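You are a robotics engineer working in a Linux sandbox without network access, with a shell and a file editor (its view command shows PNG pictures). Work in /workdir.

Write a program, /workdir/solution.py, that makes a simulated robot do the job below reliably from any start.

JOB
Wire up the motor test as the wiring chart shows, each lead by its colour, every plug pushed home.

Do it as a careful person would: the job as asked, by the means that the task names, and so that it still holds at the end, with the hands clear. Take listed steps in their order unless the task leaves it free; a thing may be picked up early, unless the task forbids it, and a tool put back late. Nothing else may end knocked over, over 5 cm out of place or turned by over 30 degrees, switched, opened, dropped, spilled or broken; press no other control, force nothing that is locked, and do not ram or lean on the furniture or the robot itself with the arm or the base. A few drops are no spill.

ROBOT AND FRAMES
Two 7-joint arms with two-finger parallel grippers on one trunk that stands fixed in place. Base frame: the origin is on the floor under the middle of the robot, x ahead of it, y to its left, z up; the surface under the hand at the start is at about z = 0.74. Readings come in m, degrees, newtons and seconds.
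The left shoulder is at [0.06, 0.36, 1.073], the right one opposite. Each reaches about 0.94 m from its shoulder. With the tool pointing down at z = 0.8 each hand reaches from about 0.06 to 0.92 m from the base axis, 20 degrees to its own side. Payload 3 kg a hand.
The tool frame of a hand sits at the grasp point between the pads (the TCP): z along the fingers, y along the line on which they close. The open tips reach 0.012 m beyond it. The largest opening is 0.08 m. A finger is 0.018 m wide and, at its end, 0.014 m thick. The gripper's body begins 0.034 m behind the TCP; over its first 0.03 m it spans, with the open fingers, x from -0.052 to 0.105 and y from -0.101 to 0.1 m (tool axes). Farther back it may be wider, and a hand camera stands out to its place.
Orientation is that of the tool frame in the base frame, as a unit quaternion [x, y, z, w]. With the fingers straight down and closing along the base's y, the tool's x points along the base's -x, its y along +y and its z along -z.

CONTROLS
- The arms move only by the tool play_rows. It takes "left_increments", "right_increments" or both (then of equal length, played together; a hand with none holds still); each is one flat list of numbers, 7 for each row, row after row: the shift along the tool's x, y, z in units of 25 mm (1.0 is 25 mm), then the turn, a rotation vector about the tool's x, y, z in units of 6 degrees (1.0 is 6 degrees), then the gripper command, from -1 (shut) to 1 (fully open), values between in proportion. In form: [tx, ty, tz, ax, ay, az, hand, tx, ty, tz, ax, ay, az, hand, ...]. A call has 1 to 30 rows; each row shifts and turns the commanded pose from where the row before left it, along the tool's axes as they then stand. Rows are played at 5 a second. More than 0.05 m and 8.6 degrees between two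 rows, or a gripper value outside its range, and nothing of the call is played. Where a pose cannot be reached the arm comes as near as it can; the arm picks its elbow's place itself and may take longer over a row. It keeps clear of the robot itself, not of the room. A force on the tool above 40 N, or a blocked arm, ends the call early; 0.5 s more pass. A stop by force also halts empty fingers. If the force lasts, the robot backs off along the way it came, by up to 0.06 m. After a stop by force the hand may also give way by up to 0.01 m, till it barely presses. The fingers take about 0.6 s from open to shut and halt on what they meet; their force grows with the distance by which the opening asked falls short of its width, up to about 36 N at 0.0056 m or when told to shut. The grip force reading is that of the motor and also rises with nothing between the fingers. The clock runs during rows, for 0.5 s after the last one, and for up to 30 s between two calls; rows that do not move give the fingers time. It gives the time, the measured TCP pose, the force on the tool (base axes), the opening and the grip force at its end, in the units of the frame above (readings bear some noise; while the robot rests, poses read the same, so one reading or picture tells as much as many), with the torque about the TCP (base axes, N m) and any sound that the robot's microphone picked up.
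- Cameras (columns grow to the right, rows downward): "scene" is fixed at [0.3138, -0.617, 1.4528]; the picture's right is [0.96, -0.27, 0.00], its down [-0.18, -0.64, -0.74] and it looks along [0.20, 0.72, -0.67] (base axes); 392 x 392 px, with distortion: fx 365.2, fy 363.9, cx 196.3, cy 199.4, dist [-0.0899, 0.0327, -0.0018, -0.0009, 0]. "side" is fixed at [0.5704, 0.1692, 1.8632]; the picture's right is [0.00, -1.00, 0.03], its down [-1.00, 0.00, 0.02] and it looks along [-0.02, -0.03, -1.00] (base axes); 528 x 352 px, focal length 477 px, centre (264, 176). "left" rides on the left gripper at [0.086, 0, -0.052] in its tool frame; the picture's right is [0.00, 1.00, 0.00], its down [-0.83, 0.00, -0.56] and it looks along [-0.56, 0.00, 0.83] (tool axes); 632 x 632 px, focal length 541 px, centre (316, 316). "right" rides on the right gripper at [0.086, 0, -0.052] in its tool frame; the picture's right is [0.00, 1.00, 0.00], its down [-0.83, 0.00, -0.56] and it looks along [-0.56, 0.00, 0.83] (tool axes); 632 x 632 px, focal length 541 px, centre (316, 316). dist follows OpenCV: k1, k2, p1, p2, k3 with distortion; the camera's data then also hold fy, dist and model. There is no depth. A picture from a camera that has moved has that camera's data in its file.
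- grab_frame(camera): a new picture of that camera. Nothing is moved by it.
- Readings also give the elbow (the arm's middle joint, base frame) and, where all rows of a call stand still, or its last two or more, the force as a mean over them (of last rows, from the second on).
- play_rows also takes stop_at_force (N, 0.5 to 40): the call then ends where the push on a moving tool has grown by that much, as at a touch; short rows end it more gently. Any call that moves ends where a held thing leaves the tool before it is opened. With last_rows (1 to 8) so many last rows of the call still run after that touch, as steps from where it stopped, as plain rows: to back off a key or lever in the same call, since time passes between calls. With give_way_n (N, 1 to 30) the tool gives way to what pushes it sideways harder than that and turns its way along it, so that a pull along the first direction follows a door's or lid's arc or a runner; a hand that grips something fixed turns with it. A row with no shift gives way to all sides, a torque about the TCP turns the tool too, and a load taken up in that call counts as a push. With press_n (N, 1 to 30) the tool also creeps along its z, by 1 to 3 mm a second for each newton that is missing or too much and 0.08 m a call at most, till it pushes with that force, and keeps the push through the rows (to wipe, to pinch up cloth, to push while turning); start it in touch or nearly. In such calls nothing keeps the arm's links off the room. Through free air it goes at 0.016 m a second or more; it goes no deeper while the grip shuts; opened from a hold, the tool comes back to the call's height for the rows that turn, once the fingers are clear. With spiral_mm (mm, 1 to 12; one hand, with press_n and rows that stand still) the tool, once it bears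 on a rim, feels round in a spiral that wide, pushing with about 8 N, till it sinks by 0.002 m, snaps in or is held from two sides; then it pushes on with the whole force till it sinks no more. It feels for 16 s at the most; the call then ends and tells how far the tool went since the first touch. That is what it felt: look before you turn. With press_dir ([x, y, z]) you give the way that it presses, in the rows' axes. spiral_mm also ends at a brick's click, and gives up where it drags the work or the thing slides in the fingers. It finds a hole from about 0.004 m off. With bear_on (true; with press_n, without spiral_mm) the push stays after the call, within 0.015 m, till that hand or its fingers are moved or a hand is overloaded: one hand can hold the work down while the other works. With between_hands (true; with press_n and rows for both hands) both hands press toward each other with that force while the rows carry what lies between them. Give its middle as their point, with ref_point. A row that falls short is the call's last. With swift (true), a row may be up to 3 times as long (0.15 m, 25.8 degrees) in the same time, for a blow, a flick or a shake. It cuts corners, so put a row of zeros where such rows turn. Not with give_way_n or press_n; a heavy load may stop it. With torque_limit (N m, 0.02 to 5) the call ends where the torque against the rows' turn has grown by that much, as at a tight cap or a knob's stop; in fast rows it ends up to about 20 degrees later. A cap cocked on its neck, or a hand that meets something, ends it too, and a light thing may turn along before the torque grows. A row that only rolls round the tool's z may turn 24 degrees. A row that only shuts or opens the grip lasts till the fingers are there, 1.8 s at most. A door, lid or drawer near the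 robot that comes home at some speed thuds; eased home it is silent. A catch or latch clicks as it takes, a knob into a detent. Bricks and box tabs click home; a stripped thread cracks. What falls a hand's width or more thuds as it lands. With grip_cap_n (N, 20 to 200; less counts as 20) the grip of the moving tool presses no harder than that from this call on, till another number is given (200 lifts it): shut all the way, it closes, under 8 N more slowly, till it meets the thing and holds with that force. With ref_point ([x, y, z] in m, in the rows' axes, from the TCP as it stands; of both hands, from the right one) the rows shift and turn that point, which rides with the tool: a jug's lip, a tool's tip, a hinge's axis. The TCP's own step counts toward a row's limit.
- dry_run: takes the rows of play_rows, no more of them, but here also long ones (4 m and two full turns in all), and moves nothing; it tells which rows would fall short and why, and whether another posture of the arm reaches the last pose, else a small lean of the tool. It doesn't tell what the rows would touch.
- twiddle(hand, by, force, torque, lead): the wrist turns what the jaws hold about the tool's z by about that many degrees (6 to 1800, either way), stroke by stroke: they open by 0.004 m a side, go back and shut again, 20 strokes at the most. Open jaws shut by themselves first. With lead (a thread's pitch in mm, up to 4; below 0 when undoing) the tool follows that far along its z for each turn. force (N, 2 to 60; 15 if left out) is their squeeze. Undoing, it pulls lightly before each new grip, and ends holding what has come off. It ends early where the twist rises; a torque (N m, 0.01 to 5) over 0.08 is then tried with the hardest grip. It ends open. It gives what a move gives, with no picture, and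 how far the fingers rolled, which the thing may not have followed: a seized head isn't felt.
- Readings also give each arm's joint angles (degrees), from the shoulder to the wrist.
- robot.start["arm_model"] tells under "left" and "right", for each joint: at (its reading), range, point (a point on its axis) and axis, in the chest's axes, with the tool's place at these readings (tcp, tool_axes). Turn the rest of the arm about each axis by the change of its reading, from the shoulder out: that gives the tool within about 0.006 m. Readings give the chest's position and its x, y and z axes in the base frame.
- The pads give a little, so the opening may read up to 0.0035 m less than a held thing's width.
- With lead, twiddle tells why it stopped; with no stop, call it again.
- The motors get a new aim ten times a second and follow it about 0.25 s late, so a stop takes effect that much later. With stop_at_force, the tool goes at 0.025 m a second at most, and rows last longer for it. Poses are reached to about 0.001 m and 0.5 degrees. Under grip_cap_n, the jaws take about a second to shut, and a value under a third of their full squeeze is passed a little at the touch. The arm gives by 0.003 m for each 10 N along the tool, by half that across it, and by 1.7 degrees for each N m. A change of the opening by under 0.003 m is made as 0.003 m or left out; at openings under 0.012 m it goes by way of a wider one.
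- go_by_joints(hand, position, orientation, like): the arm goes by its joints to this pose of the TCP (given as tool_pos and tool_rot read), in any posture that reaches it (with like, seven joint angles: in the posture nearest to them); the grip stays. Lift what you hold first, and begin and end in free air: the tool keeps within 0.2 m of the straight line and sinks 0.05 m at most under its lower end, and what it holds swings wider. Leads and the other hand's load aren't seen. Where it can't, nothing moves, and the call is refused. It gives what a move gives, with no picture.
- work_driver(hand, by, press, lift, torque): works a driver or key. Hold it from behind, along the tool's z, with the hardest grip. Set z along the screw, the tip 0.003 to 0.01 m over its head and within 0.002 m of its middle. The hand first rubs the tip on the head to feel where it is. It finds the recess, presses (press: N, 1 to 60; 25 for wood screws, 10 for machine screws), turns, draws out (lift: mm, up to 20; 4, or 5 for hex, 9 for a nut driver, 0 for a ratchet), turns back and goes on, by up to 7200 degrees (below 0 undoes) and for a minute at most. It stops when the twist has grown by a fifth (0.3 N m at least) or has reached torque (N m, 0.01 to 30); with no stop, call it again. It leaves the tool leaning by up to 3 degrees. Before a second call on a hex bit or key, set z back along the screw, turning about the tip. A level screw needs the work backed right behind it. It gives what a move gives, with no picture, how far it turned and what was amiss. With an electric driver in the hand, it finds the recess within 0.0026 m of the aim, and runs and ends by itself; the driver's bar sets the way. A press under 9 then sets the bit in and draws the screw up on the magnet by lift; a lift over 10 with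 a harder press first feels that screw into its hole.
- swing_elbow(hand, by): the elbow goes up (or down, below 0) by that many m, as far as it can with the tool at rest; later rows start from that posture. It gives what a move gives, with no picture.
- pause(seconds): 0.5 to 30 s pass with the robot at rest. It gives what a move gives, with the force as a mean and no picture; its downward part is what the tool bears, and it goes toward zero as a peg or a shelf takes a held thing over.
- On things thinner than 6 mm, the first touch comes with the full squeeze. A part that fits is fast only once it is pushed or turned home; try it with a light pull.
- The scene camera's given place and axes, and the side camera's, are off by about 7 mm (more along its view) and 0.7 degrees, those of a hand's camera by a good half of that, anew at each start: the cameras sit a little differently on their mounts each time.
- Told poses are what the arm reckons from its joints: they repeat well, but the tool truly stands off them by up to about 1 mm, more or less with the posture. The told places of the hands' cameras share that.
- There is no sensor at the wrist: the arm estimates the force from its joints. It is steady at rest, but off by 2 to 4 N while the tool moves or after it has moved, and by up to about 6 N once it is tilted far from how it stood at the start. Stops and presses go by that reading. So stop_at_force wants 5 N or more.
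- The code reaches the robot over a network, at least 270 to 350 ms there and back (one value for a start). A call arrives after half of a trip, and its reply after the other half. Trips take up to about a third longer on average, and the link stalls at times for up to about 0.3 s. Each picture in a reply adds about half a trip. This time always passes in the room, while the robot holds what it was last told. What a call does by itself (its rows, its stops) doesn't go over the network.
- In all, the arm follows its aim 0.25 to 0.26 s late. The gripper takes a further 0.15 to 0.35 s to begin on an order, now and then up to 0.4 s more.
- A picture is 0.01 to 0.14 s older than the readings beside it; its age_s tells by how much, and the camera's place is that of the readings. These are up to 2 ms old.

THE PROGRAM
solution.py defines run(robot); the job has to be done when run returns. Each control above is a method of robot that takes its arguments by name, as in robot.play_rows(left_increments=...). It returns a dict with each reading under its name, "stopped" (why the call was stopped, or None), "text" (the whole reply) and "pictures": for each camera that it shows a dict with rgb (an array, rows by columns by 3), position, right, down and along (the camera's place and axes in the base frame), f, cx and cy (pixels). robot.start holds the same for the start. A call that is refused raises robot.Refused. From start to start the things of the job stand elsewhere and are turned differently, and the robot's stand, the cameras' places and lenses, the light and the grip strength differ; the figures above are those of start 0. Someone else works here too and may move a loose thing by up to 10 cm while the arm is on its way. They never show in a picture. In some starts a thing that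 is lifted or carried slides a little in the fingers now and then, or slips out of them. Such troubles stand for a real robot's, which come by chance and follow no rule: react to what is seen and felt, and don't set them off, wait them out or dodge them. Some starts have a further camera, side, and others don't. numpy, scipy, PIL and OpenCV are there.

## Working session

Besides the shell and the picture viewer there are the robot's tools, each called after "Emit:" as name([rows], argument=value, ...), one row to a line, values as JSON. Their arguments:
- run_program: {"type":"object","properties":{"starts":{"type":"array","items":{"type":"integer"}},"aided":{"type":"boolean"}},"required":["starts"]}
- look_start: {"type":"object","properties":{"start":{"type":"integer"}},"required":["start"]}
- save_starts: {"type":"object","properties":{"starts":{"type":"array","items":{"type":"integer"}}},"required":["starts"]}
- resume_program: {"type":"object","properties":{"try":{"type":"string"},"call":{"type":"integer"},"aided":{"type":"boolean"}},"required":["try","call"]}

Start 0 reads:
clock: 0.0
left_tool_pos: [0.3934, 0.3444, 1.0254]
left_tool_rot: [-0.001, 1.0, 0.0, 0.0]
left_ft_force: [0.0, 0.0, 0.0]
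left_ft_torque: [0.0, 0.0, 0.0]
left_opening: 0.08
left_grasp_force: 0.0
left_joint angles: [-1.8, -36.2, 4.6, 159.7, 3.3, 56.4, 0.1]
left_elbow: [-0.0602, 0.3502, 1.3769]
right_tool_pos: [0.406, -0.061, 1.0709]
right_tool_rot: [0.0, 1.0, 0.0, 0.0]
right_ft_force: [0.0, 0.0, 0.0]
right_ft_torque: [0.0, 0.0, 0.0]
right_opening: 0.08
right_grasp_force: 0.0
right_joint angles: [31.2, -15.6, 9.1, 135.5, 2.8, 59.8, 38.6]
right_elbow: [0.0478, -0.3518, 1.3991]
chest position: [-0.0001, -0.0001, 1.073]
chest axes: [[1.0, 0.0, 0.0], [0.0, 1.0, 0.0], [0.0, 0.0, 1.0]]
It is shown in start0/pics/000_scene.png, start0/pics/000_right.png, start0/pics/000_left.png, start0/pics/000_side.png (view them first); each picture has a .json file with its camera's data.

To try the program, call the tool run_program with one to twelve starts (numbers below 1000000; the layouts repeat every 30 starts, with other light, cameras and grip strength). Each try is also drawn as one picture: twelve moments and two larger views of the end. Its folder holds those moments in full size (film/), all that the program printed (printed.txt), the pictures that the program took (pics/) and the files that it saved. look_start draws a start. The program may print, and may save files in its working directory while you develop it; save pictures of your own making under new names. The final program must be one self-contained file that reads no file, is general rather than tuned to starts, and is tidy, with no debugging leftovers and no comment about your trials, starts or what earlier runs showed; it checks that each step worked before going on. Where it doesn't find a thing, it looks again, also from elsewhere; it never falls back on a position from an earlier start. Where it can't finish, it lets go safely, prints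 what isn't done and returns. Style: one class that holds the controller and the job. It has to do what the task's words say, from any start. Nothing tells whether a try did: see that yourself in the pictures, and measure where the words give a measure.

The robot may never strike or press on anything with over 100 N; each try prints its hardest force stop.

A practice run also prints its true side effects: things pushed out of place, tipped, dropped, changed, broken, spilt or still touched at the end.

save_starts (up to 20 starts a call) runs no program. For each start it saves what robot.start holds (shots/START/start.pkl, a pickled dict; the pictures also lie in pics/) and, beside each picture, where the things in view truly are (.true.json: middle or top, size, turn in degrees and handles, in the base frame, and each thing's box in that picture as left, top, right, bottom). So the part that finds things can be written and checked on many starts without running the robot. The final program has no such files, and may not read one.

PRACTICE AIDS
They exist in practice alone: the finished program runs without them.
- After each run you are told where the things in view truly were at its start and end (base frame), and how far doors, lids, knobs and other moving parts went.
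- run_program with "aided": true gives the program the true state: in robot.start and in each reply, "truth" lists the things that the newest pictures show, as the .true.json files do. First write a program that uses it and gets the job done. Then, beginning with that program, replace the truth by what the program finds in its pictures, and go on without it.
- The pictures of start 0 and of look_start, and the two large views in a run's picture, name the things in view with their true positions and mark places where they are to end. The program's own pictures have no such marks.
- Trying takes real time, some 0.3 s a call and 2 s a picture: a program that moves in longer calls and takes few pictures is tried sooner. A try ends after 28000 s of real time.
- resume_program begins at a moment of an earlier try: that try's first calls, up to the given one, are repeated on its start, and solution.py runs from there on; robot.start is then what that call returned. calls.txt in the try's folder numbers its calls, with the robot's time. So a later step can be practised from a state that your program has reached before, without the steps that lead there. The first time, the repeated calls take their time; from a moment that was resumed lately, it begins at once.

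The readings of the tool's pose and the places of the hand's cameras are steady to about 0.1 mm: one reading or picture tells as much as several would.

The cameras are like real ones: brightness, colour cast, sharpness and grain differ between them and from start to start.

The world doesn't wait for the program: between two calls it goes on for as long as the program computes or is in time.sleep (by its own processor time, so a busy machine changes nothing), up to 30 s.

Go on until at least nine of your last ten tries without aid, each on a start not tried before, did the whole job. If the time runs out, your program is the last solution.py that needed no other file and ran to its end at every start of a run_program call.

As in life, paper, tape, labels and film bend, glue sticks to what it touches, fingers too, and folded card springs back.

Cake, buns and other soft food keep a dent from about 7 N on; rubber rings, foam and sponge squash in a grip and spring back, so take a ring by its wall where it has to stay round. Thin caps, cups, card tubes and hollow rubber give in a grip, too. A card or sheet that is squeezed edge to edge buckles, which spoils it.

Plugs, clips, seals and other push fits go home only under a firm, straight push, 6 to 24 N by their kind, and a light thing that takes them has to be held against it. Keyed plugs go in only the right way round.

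```bash
cd /workdir; ls -laR . | head -50; for f in start0/pics/*.json; do echo $f; cat $f; echo; done; nproc; free -g; python3 -V
```

```text
.:
total 16
drwxr-xr-x  4 agent agent 4096 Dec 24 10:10 .
drwxr-xr-x 22 root  root  4096 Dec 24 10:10 ..
drwxr-xr-x  2 agent agent 4096 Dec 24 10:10 pics
drwxr-xr-x  3 agent agent 4096 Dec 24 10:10 start0

./pics:
total 8
drwxr-xr-x 2 agent agent 4096 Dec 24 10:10 .
drwxr-xr-x 4 agent agent 4096 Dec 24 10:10 ..

./start0:
total 12
drwxr-xr-x 3 agent agent 4096 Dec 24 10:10 .
drwxr-xr-x 4 agent agent 4096 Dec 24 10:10 ..
drwxr-xr-x 2 agent agent 4096 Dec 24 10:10 pics

./start0/pics:
total 1616
drwxr-xr-x 2 agent agent   4096 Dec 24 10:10 .
drwxr-xr-x 3 agent agent   4096 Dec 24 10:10 ..
-rw-r--r-- 1 agent agent    197 Jan  1  1970 000_left.json
-rw-r--r-- 1 agent agent 583719 Jan  1  1970 000_left.png
-rw-r--r-- 1 agent agent    194 Jan  1  1970 000_right.json
-rw-r--r-- 1 agent agent 441687 Jan  1  1970 000_right.png
-rw-r--r-- 1 agent agent    277 Jan  1  1970 000_scene.json
-rw-r--r-- 1 agent agent 261055 Jan  1  1970 000_scene.png
-rw-r--r-- 1 agent agent    198 Jan  1  1970 000_side.json
-rw-r--r-- 1 agent agent 339507 Jan  1  1970 000_side.png
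start0/pics/000_left.json
{"position": [0.3072, 0.3449, 1.0776], "right": [-0.0013, 1.0, -0.0015], "down": [0.8272, 0.0019, 0.5619], "along": [0.5619, -0.0005, -0.8272], "f": 540.7, "cx": 316.0, "cy": 316.0, "age_s": 0.036}
start0/pics/000_right.json
{"position": [0.3193, -0.0613, 1.1227], "right": [-0.0001, 1.0, -0.0001], "down": [0.8267, 0.0002, 0.5627], "along": [0.5627, 0.0, -0.8267], "f": 540.7, "cx": 316.0, "cy": 316.0, "age_s": 0.028}
start0/pics/000_scene.json
{"position": [0.3138, -0.617, 1.4528], "right": [0.9625, -0.2712, 0.0], "down": [-0.1811, -0.6425, -0.7446], "along": [0.202, 0.7167, -0.6675], "f": 365.2, "cx": 196.3, "cy": 199.4, "fy": 363.9, "dist": [-0.0899, 0.0327, -0.0018, -0.0009, 0], "model": "radial", "age_s": 0.038}
start0/pics/000_side.json
{"position": [0.5704, 0.1692, 1.8632], "right": [0.0, -0.9994, 0.0337], "down": [-0.9999, 0.0005, 0.0155], "along": [-0.0155, -0.0337, -0.9993], "f": 476.9, "cx": 264.0, "cy": 176.0, "age_s": 0.046}
2
               total        used        free      shared  buff/cache   available
Mem:               3           0           3           0           0           3
Swap:              0           0           0
Python 3.13.15
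```

View /workdir/start0/pics/000_scene.png

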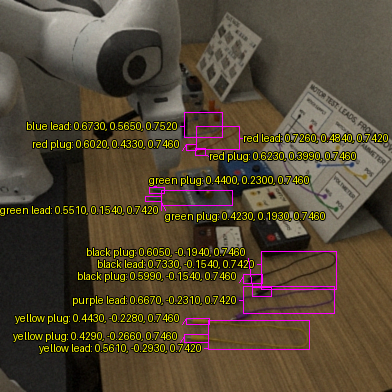

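View /workdir/start0/pics/000_right.png

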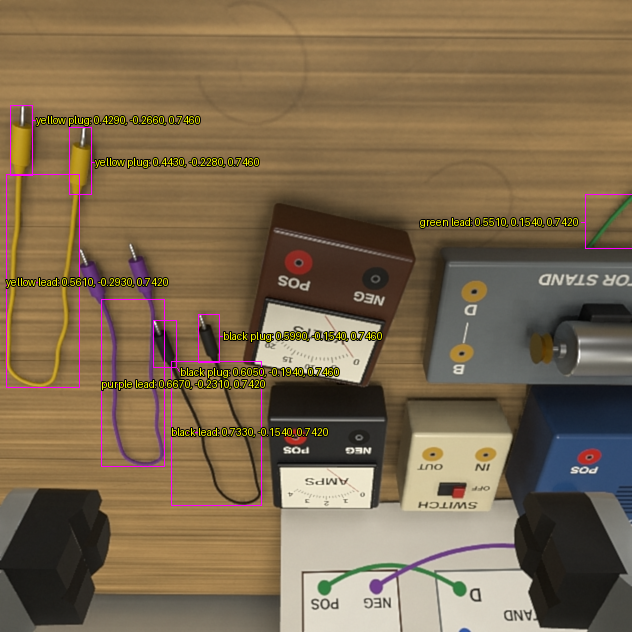

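View /workdir/start0/pics/000_left.png

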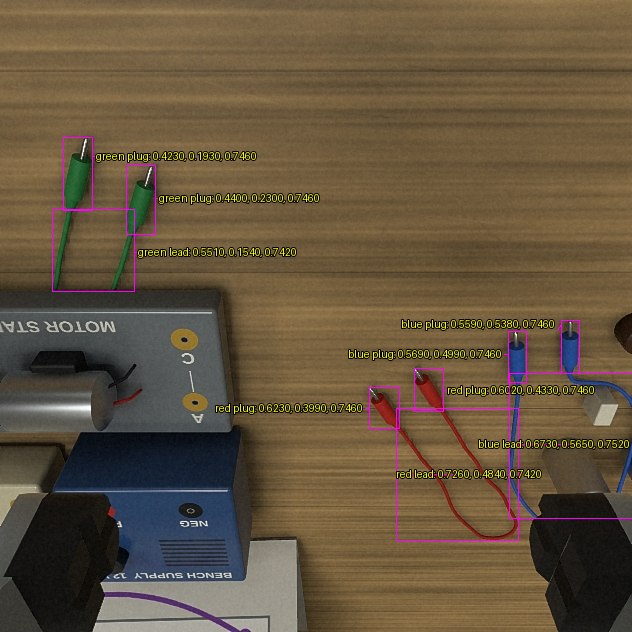

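View /workdir/start0/pics/000_side.png

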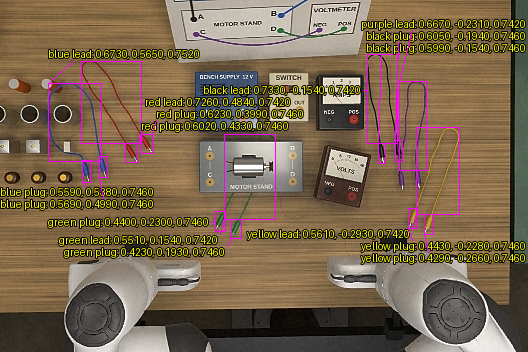

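Emit:
save_starts(starts=[0,1,2,3,4,5,6,7,8,9,10,11,12,13,14,15,16,17,18,19])

```text
shots/0: start.pkl, pics/000_scene.true.json, pics/000_right.true.json, pics/000_left.true.json, pics/000_side.true.json
shots/1: start.pkl, pics/000_scene.true.json, pics/000_right.true.json, pics/000_left.true.json, pics/000_side.true.json
shots/2: start.pkl, pics/000_scene.true.json, pics/000_right.true.json, pics/000_left.true.json, pics/000_side.true.json
shots/3: start.pkl, pics/000_scene.true.json, pics/000_right.true.json, pics/000_left.true.json, pics/000_side.true.json
shots/4: start.pkl, pics/000_scene.true.json, pics/000_right.true.json, pics/000_left.true.json, pics/000_side.true.json
shots/5: start.pkl, pics/000_scene.true.json, pics/000_right.true.json, pics/000_left.true.json, pics/000_side.true.json
shots/6: start.pkl, pics/000_scene.true.json, pics/000_right.true.json, pics/000_left.true.json, pics/000_side.true.json
shots/7: start.pkl, pics/000_scene.true.json, pics/000_right.true.json, pics/000_left.true.json, pics/000_side.true.json
shots/8: start.pkl, pics/000_scene.true.json, pics/000_right.true.json, pics/000_left.true.json, pics/000_side.true.json
shots/9: start.pkl, pics/000_scene.true.json, pics/000_right.true.json, pics/000_left.true.json, pics/000_side.true.json
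shots/10: start.pkl, pics/000_scene.true.json, pics/000_right.true.json, pics/000_left.true.json, pics/000_side.true.json
shots/11: start.pkl, pics/000_scene.true.json, pics/000_right.true.json, pics/000_left.true.json, pics/000_side.true.json
shots/12: start.pkl, pics/000_scene.true.json, pics/000_right.true.json, pics/000_left.true.json, pics/000_side.true.json
shots/13: start.pkl, pics/000_scene.true.json, pics/000_right.true.json, pics/000_left.true.json, pics/000_side.true.json
shots/14: start.pkl, pics/000_scene.true.json, pics/000_right.true.json, pics/000_left.true.json, pics/000_side.true.json
shots/15: start.pkl, pics/000_scene.true.json, pics/000_right.true.json, pics/000_left.true.json, pics/000_side.true.json
shots/16: start.pkl, pics/000_scene.true.json, pics/000_right.true.json, pics/000_left.true.json, pics/000_side.true.json
shots/17: start.pkl, pics/000_scene.true.json, pics/000_right.true.json, pics/000_left.true.json, pics/000_side.true.json
shots/18: start.pkl, pics/000_scene.true.json, pics/000_right.true.json, pics/000_left.true.json, pics/000_side.true.json
shots/19: start.pkl, pics/000_scene.true.json, pics/000_right.true.json, pics/000_left.true.json, pics/000_side.true.json
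```

```bash
cd /workdir; ls -la shots/0 shots/0/pics pics; for f in shots/0/pics/*.true.json; do echo $f; cat $f; echo; done; python3 -c "
import pickle
s=pickle.load(open('shots/0/start.pkl','rb'))
for k,v in s.items():
    if k=='pictures':
        for c,p in v.items(): print(c,{a:(b if a!='rgb' else b.shape) for a,b in p.items()})
    else: print(k,repr(v))
"; pip list 2>/dev/null
```

```text
pics:
total 8
drwxr-xr-x 2 agent agent 4096 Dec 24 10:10 .
drwxr-xr-x 5 agent agent 4096 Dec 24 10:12 ..

shots/0:
total 3356
drwxr-xr-x  3 agent agent    4096 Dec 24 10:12 .
drwxr-xr-x 22 agent agent    4096 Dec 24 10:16 ..
drwxr-xr-x  2 agent agent    4096 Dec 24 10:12 pics
-rw-r--r--  1 agent agent 3420233 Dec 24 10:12 start.pkl

shots/0/pics:
total 1656
drwxr-xr-x 2 agent agent   4096 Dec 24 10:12 .
drwxr-xr-x 3 agent agent   4096 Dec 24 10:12 ..
-rw-r--r-- 1 agent agent    197 Jan  1  1970 000_left.json
-rw-r--r-- 1 agent agent 613039 Jan  1  1970 000_left.png
-rw-r--r-- 1 agent agent   2784 Jan  1  1970 000_left.true.json
-rw-r--r-- 1 agent agent    194 Jan  1  1970 000_right.json
-rw-r--r-- 1 agent agent 453441 Jan  1  1970 000_right.png
-rw-r--r-- 1 agent agent   2751 Jan  1  1970 000_right.true.json
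-rw-r--r-- 1 agent agent    277 Jan  1  1970 000_scene.json
-rw-r--r-- 1 agent agent 254213 Jan  1  1970 000_scene.png
-rw-r--r-- 1 agent agent   2932 Jan  1  1970 000_scene.true.json
-rw-r--r-- 1 agent agent    198 Jan  1  1970 000_side.json
-rw-r--r-- 1 agent agent 326706 Jan  1  1970 000_side.png
-rw-r--r-- 1 agent agent   2981 Jan  1  1970 000_side.true.json
shots/0/pics/000_left.true.json
{"time_s": 0.0, "things": [{"name": "red lead", "centre": [0.726, 0.484, 0.742], "corners": [[0.812, 0.518, 0.742], [0.799, 0.546, 0.742], [0.622, 0.445, 0.746], [0.642, 0.411, 0.746]], "top_z": 0.746, "box": [396, 408, 518, 540]}, {"name": "red plug", "centre": [0.602, 0.433, 0.746], "size": [0.012, 0.012, 0.05], "yaw": -59.0, "tilt": 90, "foot_top_z": [0.74, 0.752], "box": [414, 368, 443, 411]}, {"name": "red plug", "centre": [0.623, 0.399, 0.746], "size": [0.012, 0.012, 0.05], "yaw": -59.0, "tilt": 90, "foot_top_z": [0.74, 0.752], "box": [369, 387, 399, 428]}, {"name": "yellow lead", "centre": [0.561, -0.293, 0.742], "corners": [[0.657, -0.313, 0.742], [0.464, -0.236, 0.746], [0.451, -0.274, 0.746], [0.647, -0.339, 0.742]], "top_z": 0.746}, {"name": "yellow plug", "centre": [0.443, -0.228, 0.746], "size": [0.012, 0.012, 0.05], "yaw": -110.0, "tilt": 90, "foot_top_z": [0.74, 0.752]}, {"name": "yellow plug", "centre": [0.429, -0.266, 0.746], "size": [0.012, 0.012, 0.05], "yaw": -110.0, "tilt": 90, "foot_top_z": [0.74, 0.752]}, {"name": "blue lead", "centre": [0.673, 0.565, 0.752], "corners": [[0.753, 0.552, 0.759], [0.733, 0.602, 0.777], [0.607, 0.594, 0.742], [0.591, 0.505, 0.746]], "top_z": 0.778, "box": [509, 373, 632, 518]}, {"name": "blue plug", "centre": [0.559, 0.538, 0.746], "size": [0.012, 0.012, 0.05], "yaw": -76.0, "tilt": 90, "foot_top_z": [0.74, 0.752], "box": [561, 320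, 579, 373]}, {"name": "blue plug", "centre": [0.569, 0.499, 0.746], "size": [0.012, 0.012, 0.05], "yaw": -76.0, "tilt": 90, "foot_top_z": [0.74, 0.752], "box": [508, 331, 526, 382]}, {"name": "black lead", "centre": [0.733, -0.154, 0.742], "corners": [[0.83, -0.151, 0.742], [0.823, -0.123, 0.742], [0.622, -0.151, 0.746], [0.628, -0.191, 0.746]], "top_z": 0.746}, {"name": "black plug", "centre": [0.599, -0.154, 0.746], "size": [0.012, 0.012, 0.05], "yaw": -81.0, "tilt": 90, "foot_top_z": [0.74, 0.752]}, {"name": "black plug", "centre": [0.605, -0.194, 0.746], "size": [0.012, 0.012, 0.05], "yaw": -81.0, "tilt": 90, "foot_top_z": [0.74, 0.752]}, {"name": "green lead", "centre": [0.551, 0.154, 0.742], "corners": [[0.643, 0.125, 0.742], [0.461, 0.22, 0.746], [0.443, 0.183, 0.746], [0.628, 0.1, 0.742]], "top_z": 0.746, "box": [52, 209, 134, 291]}, {"name": "green plug", "centre": [0.44, 0.23, 0.746], "size": [0.012, 0.012, 0.05], "yaw": -116.0, "tilt": 90, "foot_top_z": [0.74, 0.752], "box": [126, 165, 155, 234]}, {"name": "green plug", "centre": [0.423, 0.193, 0.746], "size": [0.012, 0.012, 0.05], "yaw": -116.0, "tilt": 90, "foot_top_z": [0.74, 0.752], "box": [63, 137, 92, 210]}, {"name": "purple lead", "centre": [0.667, -0.231, 0.742], "corners": [[0.765, -0.227, 0.742], [0.556, -0.199, 0.746], [0.56, -0.239, 0.746], [0.761, -0.255, 0.742]], "top_z": 0.746}]}
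shots/0/pics/000_right.true.json
{"time_s": 0.0, "things": [{"name": "red lead", "centre": [0.726, 0.484, 0.742], "corners": [[0.812, 0.518, 0.742], [0.799, 0.546, 0.742], [0.622, 0.445, 0.746], [0.642, 0.411, 0.746]], "top_z": 0.746}, {"name": "red plug", "centre": [0.602, 0.433, 0.746], "size": [0.012, 0.012, 0.05], "yaw": -59.0, "tilt": 90, "foot_top_z": [0.74, 0.752]}, {"name": "red plug", "centre": [0.623, 0.399, 0.746], "size": [0.012, 0.012, 0.05], "yaw": -59.0, "tilt": 90, "foot_top_z": [0.74, 0.752]}, {"name": "yellow lead", "centre": [0.561, -0.293, 0.742], "corners": [[0.657, -0.313, 0.742], [0.464, -0.236, 0.746], [0.451, -0.274, 0.746], [0.647, -0.339, 0.742]], "top_z": 0.746, "box": [6, 174, 79, 387]}, {"name": "yellow plug", "centre": [0.443, -0.228, 0.746], "size": [0.012, 0.012, 0.05], "yaw": -110.0, "tilt": 90, "foot_top_z": [0.74, 0.752], "box": [69, 127, 91, 194]}, {"name": "yellow plug", "centre": [0.429, -0.266, 0.746], "size": [0.012, 0.012, 0.05], "yaw": -110.0, "tilt": 90, "foot_top_z": [0.74, 0.752], "box": [10, 105, 32, 175]}, {"name": "blue lead", "centre": [0.673, 0.565, 0.752], "corners": [[0.753, 0.552, 0.759], [0.733, 0.602, 0.777], [0.607, 0.594, 0.742], [0.591, 0.505, 0.746]], "top_z": 0.778}, {"name": "blue plug", "centre": [0.559, 0.538, 0.746], "size": [0.012, 0.012, 0.05], "yaw": -76.0, "tilt": 90, "foot_top_z": [0.74, 0.752]}, {"name": "blue plug", "centre": [0.569, 0.499, 0.746], "size": [0.012, 0.012, 0.05], "yaw": -76.0, "tilt": 90, "foot_top_z": [0.74, 0.752]}, {"name": "black lead", "centre": [0.733, -0.154, 0.742], "corners": [[0.83, -0.151, 0.742], [0.823, -0.123, 0.742], [0.622, -0.151, 0.746], [0.628, -0.191, 0.746]], "top_z": 0.746, "box": [171, 361, 261, 505]}, {"name": "black plug", "centre": [0.599, -0.154, 0.746], "size":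 [0.012, 0.012, 0.05], "yaw": -81.0, "tilt": 90, "foot_top_z": [0.74, 0.752], "box": [198, 314, 219, 362]}, {"name": "black plug", "centre": [0.605, -0.194, 0.746], "size": [0.012, 0.012, 0.05], "yaw": -81.0, "tilt": 90, "foot_top_z": [0.74, 0.752], "box": [153, 320, 176, 367]}, {"name": "green lead", "centre": [0.551, 0.154, 0.742], "corners": [[0.643, 0.125, 0.742], [0.461, 0.22, 0.746], [0.443, 0.183, 0.746], [0.628, 0.1, 0.742]], "top_z": 0.746, "box": [585, 194, 632, 248]}, {"name": "green plug", "centre": [0.44, 0.23, 0.746], "size": [0.012, 0.012, 0.05], "yaw": -116.0, "tilt": 90, "foot_top_z": [0.74, 0.752]}, {"name": "green plug", "centre": [0.423, 0.193, 0.746], "size": [0.012, 0.012, 0.05], "yaw": -116.0, "tilt": 90, "foot_top_z": [0.74, 0.752]}, {"name": "purple lead", "centre": [0.667, -0.231, 0.742], "corners": [[0.765, -0.227, 0.742], [0.556, -0.199, 0.746], [0.56, -0.239, 0.746], [0.761, -0.255, 0.742]], "top_z": 0.746, "box": [101, 299, 164, 466]}]}
shots/0/pics/000_scene.true.json
{"time_s": 0.0, "things": [{"name": "red lead", "centre": [0.726, 0.484, 0.742], "corners": [[0.812, 0.518, 0.742], [0.799, 0.546, 0.742], [0.622, 0.445, 0.746], [0.642, 0.411, 0.746]], "top_z": 0.746, "box": [196, 126, 239, 149]}, {"name": "red plug", "centre": [0.602, 0.433, 0.746], "size": [0.012, 0.012, 0.05], "yaw": -59.0, "tilt": 90, "foot_top_z": [0.74, 0.752], "box": [186, 144, 196, 150]}, {"name": "red plug", "centre": [0.623, 0.399, 0.746], "size": [0.012, 0.012, 0.05], "yaw": -59.0, "tilt": 90, "foot_top_z": [0.74, 0.752], "box": [195, 148, 205, 155]}, {"name": "yellow lead", "centre": [0.561, -0.293, 0.742], "corners": [[0.657, -0.313, 0.742], [0.464, -0.236, 0.746], [0.451, -0.274, 0.746], [0.647, -0.339, 0.742]], "top_z": 0.746, "box": [208, 320, 309, 349]}, {"name":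 "yellow plug", "centre": [0.443, -0.228, 0.746], "size": [0.012, 0.012, 0.05], "yaw": -110.0, "tilt": 90, "foot_top_z": [0.74, 0.752], "box": [186, 318, 209, 324]}, {"name": "yellow plug", "centre": [0.429, -0.266, 0.746], "size": [0.012, 0.012, 0.05], "yaw": -110.0, "tilt": 90, "foot_top_z": [0.74, 0.752], "box": [184, 334, 208, 342]}, {"name": "blue lead", "centre": [0.673, 0.565, 0.752], "corners": [[0.753, 0.552, 0.759], [0.733, 0.602, 0.777], [0.607, 0.594, 0.742], [0.591, 0.505, 0.746]], "top_z": 0.778, "box": [184, 112, 222, 137]}, {"name": "blue plug", "centre": [0.559, 0.538, 0.746], "size": [0.012, 0.012, 0.05], "yaw": -76.0, "tilt": 90, "foot_top_z": [0.74, 0.752]}, {"name": "blue plug", "centre": [0.569, 0.499, 0.746], "size": [0.012, 0.012, 0.05], "yaw": -76.0, "tilt": 90, "foot_top_z": [0.74, 0.752]}, {"name": "black lead", "centre": [0.733, -0.154, 0.742], "corners": [[0.83, -0.151, 0.742], [0.823, -0.123, 0.742], [0.622, -0.151, 0.746], [0.628, -0.191, 0.746]], "top_z": 0.746, "box": [261, 251, 336, 289]}, {"name": "black plug", "centre": [0.599, -0.154, 0.746], "size": [0.012, 0.012, 0.05], "yaw": -81.0, "tilt": 90, "foot_top_z": [0.74, 0.752], "box": [243, 274, 262, 283]}, {"name": "black plug", "centre": [0.605, -0.194, 0.746], "size": [0.012, 0.012, 0.05], "yaw": -81.0, "tilt": 90, "foot_top_z": [0.74, 0.752], "box": [252, 287, 271, 296]}, {"name": "green lead", "centre": [0.551, 0.154, 0.742], "corners": [[0.643, 0.125, 0.742], [0.461, 0.22, 0.746], [0.443, 0.183, 0.746], [0.628, 0.1, 0.742]], "top_z": 0.746, "box": [161, 190, 232, 205]}, {"name": "green plug", "centre": [0.44, 0.23, 0.746], "size": [0.012, 0.012, 0.05], "yaw": -116.0, "tilt": 90, "foot_top_z": [0.74, 0.752], "box": [149, 187, 164, 193]}, {"name": "green plug", "centre": [0.423, 0.193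, 0.746], "size": [0.012, 0.012, 0.05], "yaw": -116.0, "tilt": 90, "foot_top_z": [0.74, 0.752], "box": [145, 196, 161, 201]}, {"name": "purple lead", "centre": [0.667, -0.231, 0.742], "corners": [[0.765, -0.227, 0.742], [0.556, -0.199, 0.746], [0.56, -0.239, 0.746], [0.761, -0.255, 0.742]], "top_z": 0.746, "box": [243, 286, 334, 313]}]}
shots/0/pics/000_side.true.json
{"time_s": 0.0, "things": [{"name": "red lead", "centre": [0.726, 0.484, 0.742], "corners": [[0.812, 0.518, 0.742], [0.799, 0.546, 0.742], [0.622, 0.445, 0.746], [0.642, 0.411, 0.746]], "top_z": 0.746, "box": [81, 61, 141, 143]}, {"name": "red plug", "centre": [0.602, 0.433, 0.746], "size": [0.012, 0.012, 0.05], "yaw": -59.0, "tilt": 90, "foot_top_z": [0.74, 0.752], "box": [125, 143, 137, 162]}, {"name": "red plug", "centre": [0.623, 0.399, 0.746], "size": [0.012, 0.012, 0.05], "yaw": -59.0, "tilt": 90, "foot_top_z": [0.74, 0.752], "box": [140, 134, 152, 153]}, {"name": "yellow lead", "centre": [0.561, -0.293, 0.742], "corners": [[0.657, -0.313, 0.742], [0.464, -0.236, 0.746], [0.451, -0.274, 0.746], [0.647, -0.339, 0.742]], "top_z": 0.746, "box": [416, 127, 459, 214]}, {"name": "yellow plug", "centre": [0.443, -0.228, 0.746], "size": [0.012, 0.012, 0.05], "yaw": -110.0, "tilt": 90, "foot_top_z": [0.74, 0.752], "box": [408, 208, 417, 228]}, {"name": "yellow plug", "centre": [0.429, -0.266, 0.746], "size": [0.012, 0.012, 0.05], "yaw": -110.0, "tilt": 90, "foot_top_z": [0.74, 0.752], "box": [424, 214, 433, 234]}, {"name": "blue lead", "centre": [0.673, 0.565, 0.752], "corners": [[0.753, 0.552, 0.759], [0.733, 0.602, 0.777], [0.607, 0.594, 0.742], [0.591, 0.505, 0.746]], "top_z": 0.778, "box": [48, 83, 101, 161]}, {"name": "blue plug", "centre": [0.559, 0.538, 0.746], "size": [0.012, 0.012, 0.05], "yaw": -76.0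, "tilt": 90, "foot_top_z": [0.74, 0.752], "box": [82, 160, 90, 182]}, {"name": "blue plug", "centre": [0.569, 0.499, 0.746], "size": [0.012, 0.012, 0.05], "yaw": -76.0, "tilt": 90, "foot_top_z": [0.74, 0.752], "box": [99, 156, 107, 177]}, {"name": "black lead", "centre": [0.733, -0.154, 0.742], "corners": [[0.83, -0.151, 0.742], [0.823, -0.123, 0.742], [0.622, -0.151, 0.746], [0.628, -0.191, 0.746]], "top_z": 0.746, "box": [367, 54, 397, 143]}, {"name": "black plug", "centre": [0.599, -0.154, 0.746], "size": [0.012, 0.012, 0.05], "yaw": -81.0, "tilt": 90, "foot_top_z": [0.74, 0.752], "box": [378, 143, 385, 163]}, {"name": "black plug", "centre": [0.605, -0.194, 0.746], "size": [0.012, 0.012, 0.05], "yaw": -81.0, "tilt": 90, "foot_top_z": [0.74, 0.752], "box": [395, 140, 402, 161]}, {"name": "green lead", "centre": [0.551, 0.154, 0.742], "corners": [[0.643, 0.125, 0.742], [0.461, 0.22, 0.746], [0.443, 0.183, 0.746], [0.628, 0.1, 0.742]], "top_z": 0.746, "box": [224, 134, 275, 219]}, {"name": "green plug", "centre": [0.44, 0.23, 0.746], "size": [0.012, 0.012, 0.05], "yaw": -116.0, "tilt": 90, "foot_top_z": [0.74, 0.752], "box": [215, 211, 225, 231]}, {"name": "green plug", "centre": [0.423, 0.193, 0.746], "size": [0.012, 0.012, 0.05], "yaw": -116.0, "tilt": 90, "foot_top_z": [0.74, 0.752], "box": [231, 219, 241, 238]}, {"name": "purple lead", "centre": [0.667, -0.231, 0.742], "corners": [[0.765, -0.227, 0.742], [0.556, -0.199, 0.746], [0.56, -0.239, 0.746], [0.761, -0.255, 0.742]], "top_z": 0.746, "box": [399, 81, 426, 170]}]}
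stopped None
text 'clock: 0.0\nleft_tool_pos: [0.3934, 0.3444, 1.0254]\nleft_tool_rot: [-0.001, 1.0, 0.0, 0.0]\nleft_ft_force: [0.0, 0.0, 0.0]\nleft_ft_torque: [0.0, 0.0, 0.0]\nleft_opening: 0.08\nleft_grasp_force: 0.0\nleft_joint angles: [-1.8, -36.2, 4.6, 159.7, 3.3, 56.4, 0.1]\nleft_elbow: [-0.0602, 0.3502, 1.3769]\nright_tool_pos: [0.406, -0.061, 1.0709]\nright_tool_rot: [0.0, 1.0, 0.0, 0.0]\nright_ft_force: [0.0, 0.0, 0.0]\nright_ft_torque: [0.0, 0.0, 0.0]\nright_opening: 0.08\nright_grasp_force: 0.0\nright_joint angles: [31.2, -15.6, 9.1, 135.5, 2.8, 59.8, 38.6]\nright_elbow: [0.0478, -0.3518, 1.3991]\nchest position: [-0.0001, -0.0001, 1.073]\nchest axes: [[1.0, 0.0, 0.0], [0.0, 1.0, 0.0], [0.0, 0.0, 1.0]]'
clock 0.0
left_tool_pos [0.3934, 0.3444, 1.0254]
left_tool_rot [-0.001, 1.0, 0.0, 0.0]
left_ft_force [0.0, 0.0, 0.0]
left_ft_torque [0.0, 0.0, 0.0]
left_opening 0.08
left_grasp_force 0.0
left_joint angles [-1.8, -36.2, 4.6, 159.7, 3.3, 56.4, 0.1]
left_elbow [-0.0602, 0.3502, 1.3769]
right_tool_pos [0.406, -0.061, 1.0709]
right_tool_rot [0.0, 1.0, 0.0, 0.0]
right_ft_force [0.0, 0.0, 0.0]
right_ft_torque [0.0, 0.0, 0.0]
right_opening 0.08
right_grasp_force 0.0
right_joint angles [31.2, -15.6, 9.1, 135.5, 2.8, 59.8, 38.6]
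right_elbow [0.0478, -0.3518, 1.3991]
chest position [-0.0001, -0.0001, 1.073]
chest axes [[1.0, 0.0, 0.0], [0.0, 1.0, 0.0], [0.0, 0.0, 1.0]]
scene {'position': array([ 0.3138, -0.617 ,  1.4528]), 'right': array([ 0.9625, -0.2712,  0.    ]), 'down': array([-0.1811, -0.6425, -0.7446]), 'along': array([ 0.202 ,  0.7167, -0.6675]), 'f': 365.2, 'cx': 196.3, 'cy': 199.4, 'fy': 363.9, 'dist': array([-0.0899,  0.0327, -0.0018, -0.0009,  0.    ]), 'model': 'radial', 'age_s': 0.038, 'rgb': (392, 392, 3)}
right {'position': array([ 0.3193, -0.0613,  1.1227]), 'right': array([-1.e-04,  1.e+00, -1.e-04]), 'down': array([8.267e-01, 2.000e-04, 5.627e-01]), 'along': array([ 0.5627,  0.    , -0.8267]), 'f': 540.7, 'cx': 316.0, 'cy': 316.0, 'age_s': 0.028, 'rgb': (632, 632, 3)}
left {'position': array([0.3072, 0.3449, 1.0776]), 'right': array([-0.0013,  1.    , -0.0015]), 'down': array([0.8272, 0.0019, 0.5619]), 'along': array([ 5.619e-01, -5.000e-04, -8.272e-01]), 'f': 540.7, 'cx': 316.0, 'cy': 316.0, 'age_s': 0.036, 'rgb': (632, 632, 3)}
side {'position': array([0.5704, 0.1692, 1.8632]), 'right': array([ 0.    , -0.9994,  0.0337]), 'down': array([-9.999e-01,  5.000e-04,  1.550e-02]), 'along': array([-0.0155, -0.0337, -0.9993]), 'f': 476.9, 'cx': 264.0, 'cy': 176.0, 'age_s': 0.046, 'rgb': (352, 528, 3)}
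arm_model {'left': {'at': [-1.82, -36.16, 4.55, 159.75, 3.28, 56.39, 0.12], 'range': [[-164.0, 164.0], [-99.0, 99.0], [-164.0, 164.0], [6.0, 174.0], [-164.0, 164.0], [-33.0, 179.0], [-209.0, 119.0]], 'point': [[0.06, 0.36, 0.0], [0.06, 0.36, 0.0], [-0.1264, 0.3541, 0.2551], [-0.0598, 0.3496, 0.3037], [0.3056, 0.3446, 0.1596], [0.3056, 0.3446, 0.1596], [0.3935, 0.3444, 0.0525]], 'axis': [[0.0, 0.0, -1.0], [-0.0318, 0.9995, 0.0], [0.5898, 0.0188, -0.8074], [0.0324, 0.9984, 0.0468], [-0.8326, 0.001, 0.5538], [0.0007, 1.0, -0.0008], [0.0004, 0.0008, 1.0]], 'slides': [False, False, False, False, False, False, False], 'tcp': [0.3935, 0.3443, -0.0475], 'tool_axes': [[-1.0, -0.0014, 0.0004], [-0.0014, 1.0, -0.0008], [-0.0004, -0.0008, -1.0]]}, 'right': {'at': [31.2, -15.58, 9.14, 135.55, 2.82, 59.84, 38.6], 'range': [[-164.0, 164.0], [-99.0, 99.0], [-164.0, 164.0], [6.0, 174.0], [-164.0, 164.0], [-33.0, 179.0], [-209.0, 119.0]], 'point': [[0.06, -0.36, 0.0], [0.06, -0.36, 0.0], [-0.0126, -0.404, 0.3044], [0.0477, -0.3521, 0.3263], [0.3371, -0.1159, 0.2048], [0.3371, -0.1159, 0.2048], [0.4059, -0.061, 0.0978]], 'axis': [[0.0, 0.0, 1.0], [-0.5181, 0.8553, 0.0], [-0.2297, -0.1391, 0.9633], [-0.6424, 0.7652, -0.0426], [0.676, 0.5395, -0.5019], [-0.6239, 0.7815, -0.0002], [0.0005, 0.0002, -1.0]], 'slides': [False, False, False, False, False, False, False], 'tcp': [0.406, -0.061, -0.0022], 'tool_axes': [[-1.0, 0.0, -0.0005], [0.0, 1.0, 0.0002], [0.0005, 0.0002, -1.0]]}}
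```

Emit:
save_starts(starts=[20,21,22,23,24,25,26,27,28,29])

```text
shots/20: start.pkl, pics/000_scene.true.json, pics/000_right.true.json, pics/000_left.true.json, pics/000_side.true.json
shots/21: start.pkl, pics/000_scene.true.json, pics/000_right.true.json, pics/000_left.true.json, pics/000_side.true.json
shots/22: start.pkl, pics/000_scene.true.json, pics/000_right.true.json, pics/000_left.true.json, pics/000_side.true.json
shots/23: start.pkl, pics/000_scene.true.json, pics/000_right.true.json, pics/000_left.true.json, pics/000_side.true.json
shots/24: start.pkl, pics/000_scene.true.json, pics/000_right.true.json, pics/000_left.true.json, pics/000_side.true.json
shots/25: start.pkl, pics/000_scene.true.json, pics/000_right.true.json, pics/000_left.true.json, pics/000_side.true.json
shots/26: start.pkl, pics/000_scene.true.json, pics/000_right.true.json, pics/000_left.true.json, pics/000_side.true.json
shots/27: start.pkl, pics/000_scene.true.json, pics/000_right.true.json, pics/000_left.true.json, pics/000_side.true.json
shots/28: start.pkl, pics/000_scene.true.json, pics/000_right.true.json, pics/000_left.true.json, pics/000_side.true.json
shots/29: start.pkl, pics/000_scene.true.json, pics/000_right.true.json, pics/000_left.true.json, pics/000_side.true.json
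```

```bash
cd /workdir; mkdir -p v; python3 -c "
import pickle,cv2,numpy as np,json
import scipy; print(scipy.__version__,cv2.__version__,np.__version__)
for s in range(30):
    d=pickle.load(open(f'shots/{s}/start.pkl','rb'))
    print(s,list(d['pictures']),d['left_tool_pos'],d['right_tool_pos'],d['chest position'],[(p['rgb'].shape[:2],p['f'],'dist' in p) for p in d['pictures'].values()])
ims=[cv2.imread(f'shots/{s}/pics/000_side.png') for s in range(30)]
print([i.shape for i in ims if i is not None])
a=cv2.resize(ims[0],None,fx=3,fy=3,interpolation=cv2.INTER_CUBIC);cv2.imwrite('v/a.png',a)
a=cv2.resize(cv2.imread('shots/0/pics/000_scene.png'),None,fx=3,fy=3,interpolation=cv2.INTER_CUBIC);cv2.imwrite('v/b.png',a)
"; which gcc g++ cc; python3 -c "import torch" ; python3 -c "import sklearn"; python3 -c "import matplotlib";python3 -c "import mujoco"; fc-list | head
```

```text
1.16.1 4.12.0 2.3.5
0 ['scene', 'right', 'left', 'side'] [0.3934, 0.3444, 1.0254] [0.406, -0.061, 1.0709] [-0.0001, -0.0001, 1.073] [((392, 392), 365.2, True), ((632, 632), 540.7, False), ((632, 632), 540.7, False), ((352, 528), 476.9, False)]
1 ['scene', 'right', 'left', 'side'] [0.5118, 0.2628, 0.9998] [0.6132, -0.1409, 1.0245] [-0.0002, 0.0001, 1.0729] [((392, 392), 480.4, True), ((632, 632), 540.7, False), ((632, 632), 540.7, False), ((352, 528), 382.3, False)]
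2 ['scene', 'right', 'left', 'side'] [0.5272, 0.3608, 1.0386] [0.6128, -0.1918, 1.0813] [0.0, 0.0001, 1.073] [((392, 392), 320.6, True), ((632, 632), 540.7, False), ((632, 632), 540.7, False), ((352, 528), 482.3, False)]
3 ['scene', 'right', 'left', 'side'] [0.4883, 0.2428, 1.0401] [0.5568, -0.1878, 1.0054] [-0.0002, 0.0001, 1.073] [((392, 392), 297.7, True), ((632, 632), 540.7, False), ((632, 632), 540.7, False), ((352, 528), 448.3, False)]
4 ['scene', 'right', 'left', 'side'] [0.4884, 0.3613, 0.9936] [0.5689, -0.1171, 1.0318] [-0.0001, -0.0001, 1.0728] [((392, 392), 314.0, True), ((632, 632), 540.7, False), ((632, 632), 540.7, False), ((352, 528), 483.6, False)]
5 ['scene', 'right', 'left', 'side'] [0.5954, 0.2147, 1.0299] [0.4855, -0.1722, 1.0828] [0.0001, -0.0002, 1.0729] [((392, 392), 362.2, True), ((632, 632), 540.7, False), ((632, 632), 540.7, False), ((352, 528), 429.4, False)]
6 ['scene', 'right', 'left', 'side'] [0.4185, 0.3377, 1.0333] [0.6375, 0.0022, 1.102] [0.0, 0.0001, 1.0731] [((392, 392), 331.8, True), ((632, 632), 540.7, False), ((632, 632), 540.7, False), ((352, 528), 274.1, False)]
7 ['scene', 'right', 'left', 'side'] [0.5446, 0.3904, 0.9971] [0.6702, -0.1983, 1.0207] [-0.0002, -0.0, 1.0729] [((392, 392), 300.2, True), ((632, 632), 540.7, False), ((632, 632), 540.7, False), ((352, 528), 466.9, False)]
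8 ['scene', 'right', 'left', 'side'] [0.5847, 0.3289, 1.0261] [0.6256, -0.1797, 0.9981] [-0.0001, 0.0002, 1.073] [((392, 392), 443.2, True), ((632, 632), 540.7, False), ((632, 632), 540.7, False), ((352, 528), 303.0, False)]
9 ['scene', 'right', 'left', 'side'] [0.6124, 0.2657, 1.004] [0.6046, -0.3333, 1.0734] [-0.0002, 0.0, 1.0729] [((392, 392), 365.0, True), ((632, 632), 540.7, False), ((632, 632), 540.7, False), ((352, 528), 459.9, False)]
10 ['scene', 'right', 'left', 'side'] [0.5152, 0.2527, 1.0156] [0.4685, -0.2187, 1.0964] [-0.0, -0.0001, 1.0731] [((392, 392), 480.4, True), ((632, 632), 540.7, False), ((632, 632), 540.7, False), ((352, 528), 453.8, False)]
11 ['scene', 'right', 'left', 'side'] [0.5499, 0.2767, 1.0496] [0.6274, -0.2552, 1.0485] [0.0001, 0.0, 1.0729] [((392, 392), 450.6, True), ((632, 632), 540.7, False), ((632, 632), 540.7, False), ((352, 528), 386.8, False)]
12 ['scene', 'right', 'left', 'side'] [0.5668, 0.3181, 1.0162] [0.6313, -0.196, 1.0814] [0.0001, 0.0001, 1.0729] [((392, 392), 322.9, True), ((632, 632), 540.7, False), ((632, 632), 540.7, False), ((352, 528), 483.6, False)]
13 ['scene', 'right', 'left', 'side'] [0.5378, 0.2019, 1.0888] [0.5941, -0.2651, 1.0029] [-0.0001, 0.0001, 1.073] [((392, 392), 480.4, True), ((632, 632), 540.7, False), ((632, 632), 540.7, False), ((352, 528), 471.4, False)]
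14 ['scene', 'right', 'left', 'side'] [0.6084, 0.3077, 1.0778] [0.5638, -0.1689, 1.0418] [-0.0001, -0.0001, 1.073] [((392, 392), 342.8, True), ((632, 632), 540.7, False), ((632, 632), 540.7, False), ((352, 528), 370.4, False)]
15 ['scene', 'right', 'left', 'side'] [0.5391, 0.1759, 1.0598] [0.4984, -0.2816, 1.0509] [0.0001, -0.0001, 1.0731] [((392, 392), 437.7, True), ((632, 632), 540.7, False), ((632, 632), 540.7, False), ((352, 528), 317.3, False)]
16 ['scene', 'right', 'left', 'side'] [0.4968, 0.205, 1.0466] [0.5456, -0.273, 1.0952] [-0.0001, -0.0, 1.0731] [((392, 392), 332.6, True), ((632, 632), 540.7, False), ((632, 632), 540.7, False), ((352, 528), 477.2, False)]
17 ['scene', 'right', 'left', 'side'] [0.5433, 0.3771, 1.0457] [0.6358, -0.1143, 1.0038] [0.0, 0.0001, 1.0731] [((392, 392), 457.1, True), ((632, 632), 540.7, False), ((632, 632), 540.7, False), ((352, 528), 447.0, False)]
18 ['scene', 'right', 'left', 'side'] [0.5352, 0.2818, 1.0642] [0.6352, -0.1498, 1.0143] [0.0, 0.0, 1.073] [((392, 392), 444.3, True), ((632, 632), 540.7, False), ((632, 632), 540.7, False), ((352, 528), 344.0, False)]
19 ['scene', 'right', 'left', 'side'] [0.4557, 0.4833, 1.102] [0.479, -0.0769, 1.046] [-0.0001, -0.0001, 1.0729] [((392, 392), 412.0, True), ((632, 632), 540.7, False), ((632, 632), 540.7, False), ((352, 528), 337.1, False)]
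20 ['scene', 'right', 'left', 'side'] [0.4396, 0.3286, 1.081] [0.6209, -0.019, 1.0476] [0.0001, 0.0001, 1.073] [((392, 392), 337.7, True), ((632, 632), 540.7, False), ((632, 632), 540.7, False), ((352, 528), 439.5, False)]
21 ['scene', 'right', 'left', 'side'] [0.4554, 0.3243, 1.0639] [0.5873, -0.112, 1.0788] [0.0001, -0.0, 1.0729] [((392, 392), 480.4, True), ((632, 632), 540.7, False), ((632, 632), 540.7, False), ((352, 528), 461.8, False)]
22 ['scene', 'right', 'left', 'side'] [0.4282, 0.4467, 1.0492] [0.5231, -0.0735, 0.9994] [-0.0, -0.0, 1.0731] [((392, 392), 443.8, True), ((632, 632), 540.7, False), ((632, 632), 540.7, False), ((352, 528), 302.5, False)]
23 ['scene', 'right', 'left', 'side'] [0.4456, 0.3147, 1.077] [0.5955, -0.1316, 1.0081] [-0.0, -0.0002, 1.0731] [((392, 392), 325.9, True), ((632, 632), 540.7, False), ((632, 632), 540.7, False), ((352, 528), 483.6, False)]
24 ['scene', 'right', 'left', 'side'] [0.4298, 0.3406, 1.1011] [0.6147, -0.0169, 1.0026] [-0.0001, -0.0001, 1.073] [((392, 392), 386.9, True), ((632, 632), 540.7, False), ((632, 632), 540.7, False), ((352, 528), 445.8, False)]
25 ['scene', 'right', 'left', 'side'] [0.5059, 0.2901, 1.0303] [0.5263, -0.1461, 1.0871] [-0.0, -0.0001, 1.073] [((392, 392), 367.5, True), ((632, 632), 540.7, False), ((632, 632), 540.7, False), ((352, 528), 417.4, False)]
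26 ['scene', 'right', 'left', 'side'] [0.4481, 0.3236, 1.0554] [0.5498, -0.2079, 1.05] [-0.0001, 0.0001, 1.073] [((392, 392), 480.4, True), ((632, 632), 540.7, False), ((632, 632), 540.7, False), ((352, 528), 456.1, False)]
27 ['scene', 'right', 'left', 'side'] [0.496, 0.3432, 1.0] [0.5872, -0.0324, 1.0907] [0.0001, 0.0001, 1.0731] [((392, 392), 424.2, True), ((632, 632), 540.7, False), ((632, 632), 540.7, False), ((352, 528), 444.3, False)]
28 ['scene', 'right', 'left', 'side'] [0.4812, 0.347, 1.0899] [0.5053, -0.1257, 1.0531] [0.0002, -0.0, 1.0728] [((392, 392), 310.2, True), ((632, 632), 540.7, False), ((632, 632), 540.7, False), ((352, 528), 483.6, False)]
29 ['scene', 'right', 'left', 'side'] [0.5889, 0.2517, 1.0694] [0.5941, -0.3294, 1.085] [0.0, -0.0002, 1.0731] [((392, 392), 458.7, True), ((632, 632), 540.7, False), ((632, 632), 540.7, False), ((352, 528), 331.4, False)]
[(352, 528, 3), (352, 528, 3), (352, 528, 3), (352, 528, 3), (352, 528, 3), (352, 528, 3), (352, 528, 3), (352, 528, 3), (352, 528, 3), (352, 528, 3), (352, 528, 3), (352, 528, 3), (352, 528, 3), (352, 528, 3), (352, 528, 3), (352, 528, 3), (352, 528, 3), (352, 528, 3), (352, 528, 3), (352, 528, 3), (352, 528, 3), (352, 528, 3), (352, 528, 3), (352, 528, 3), (352, 528, 3), (352, 528, 3), (352, 528, 3), (352, 528, 3), (352, 528, 3), (352, 528, 3)]which: no gcc in (/usr/local/sbin:/usr/local/bin:/usr/sbin:/usr/bin:/sbin:/bin)
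which: no g++ in (/usr/local/sbin:/usr/local/bin:/usr/sbin:/usr/bin:/sbin:/bin)
which: no cc in (/usr/local/sbin:/usr/local/bin:/usr/sbin:/usr/bin:/sbin:/bin)
Traceback (most recent call last):
  File "<string>", line 1, in <module>
    import torch
ModuleNotFoundError: No module named 'torch'
Traceback (most recent call last):
  File "<string>", line 1, in <module>
    import sklearn
ModuleNotFoundError: No module named 'sklearn'
Traceback (most recent call last):
  File "<string>", line 1, in <module>
    import matplotlib
ModuleNotFoundError: No module named 'matplotlib'
bash: fc-list: command not found
```

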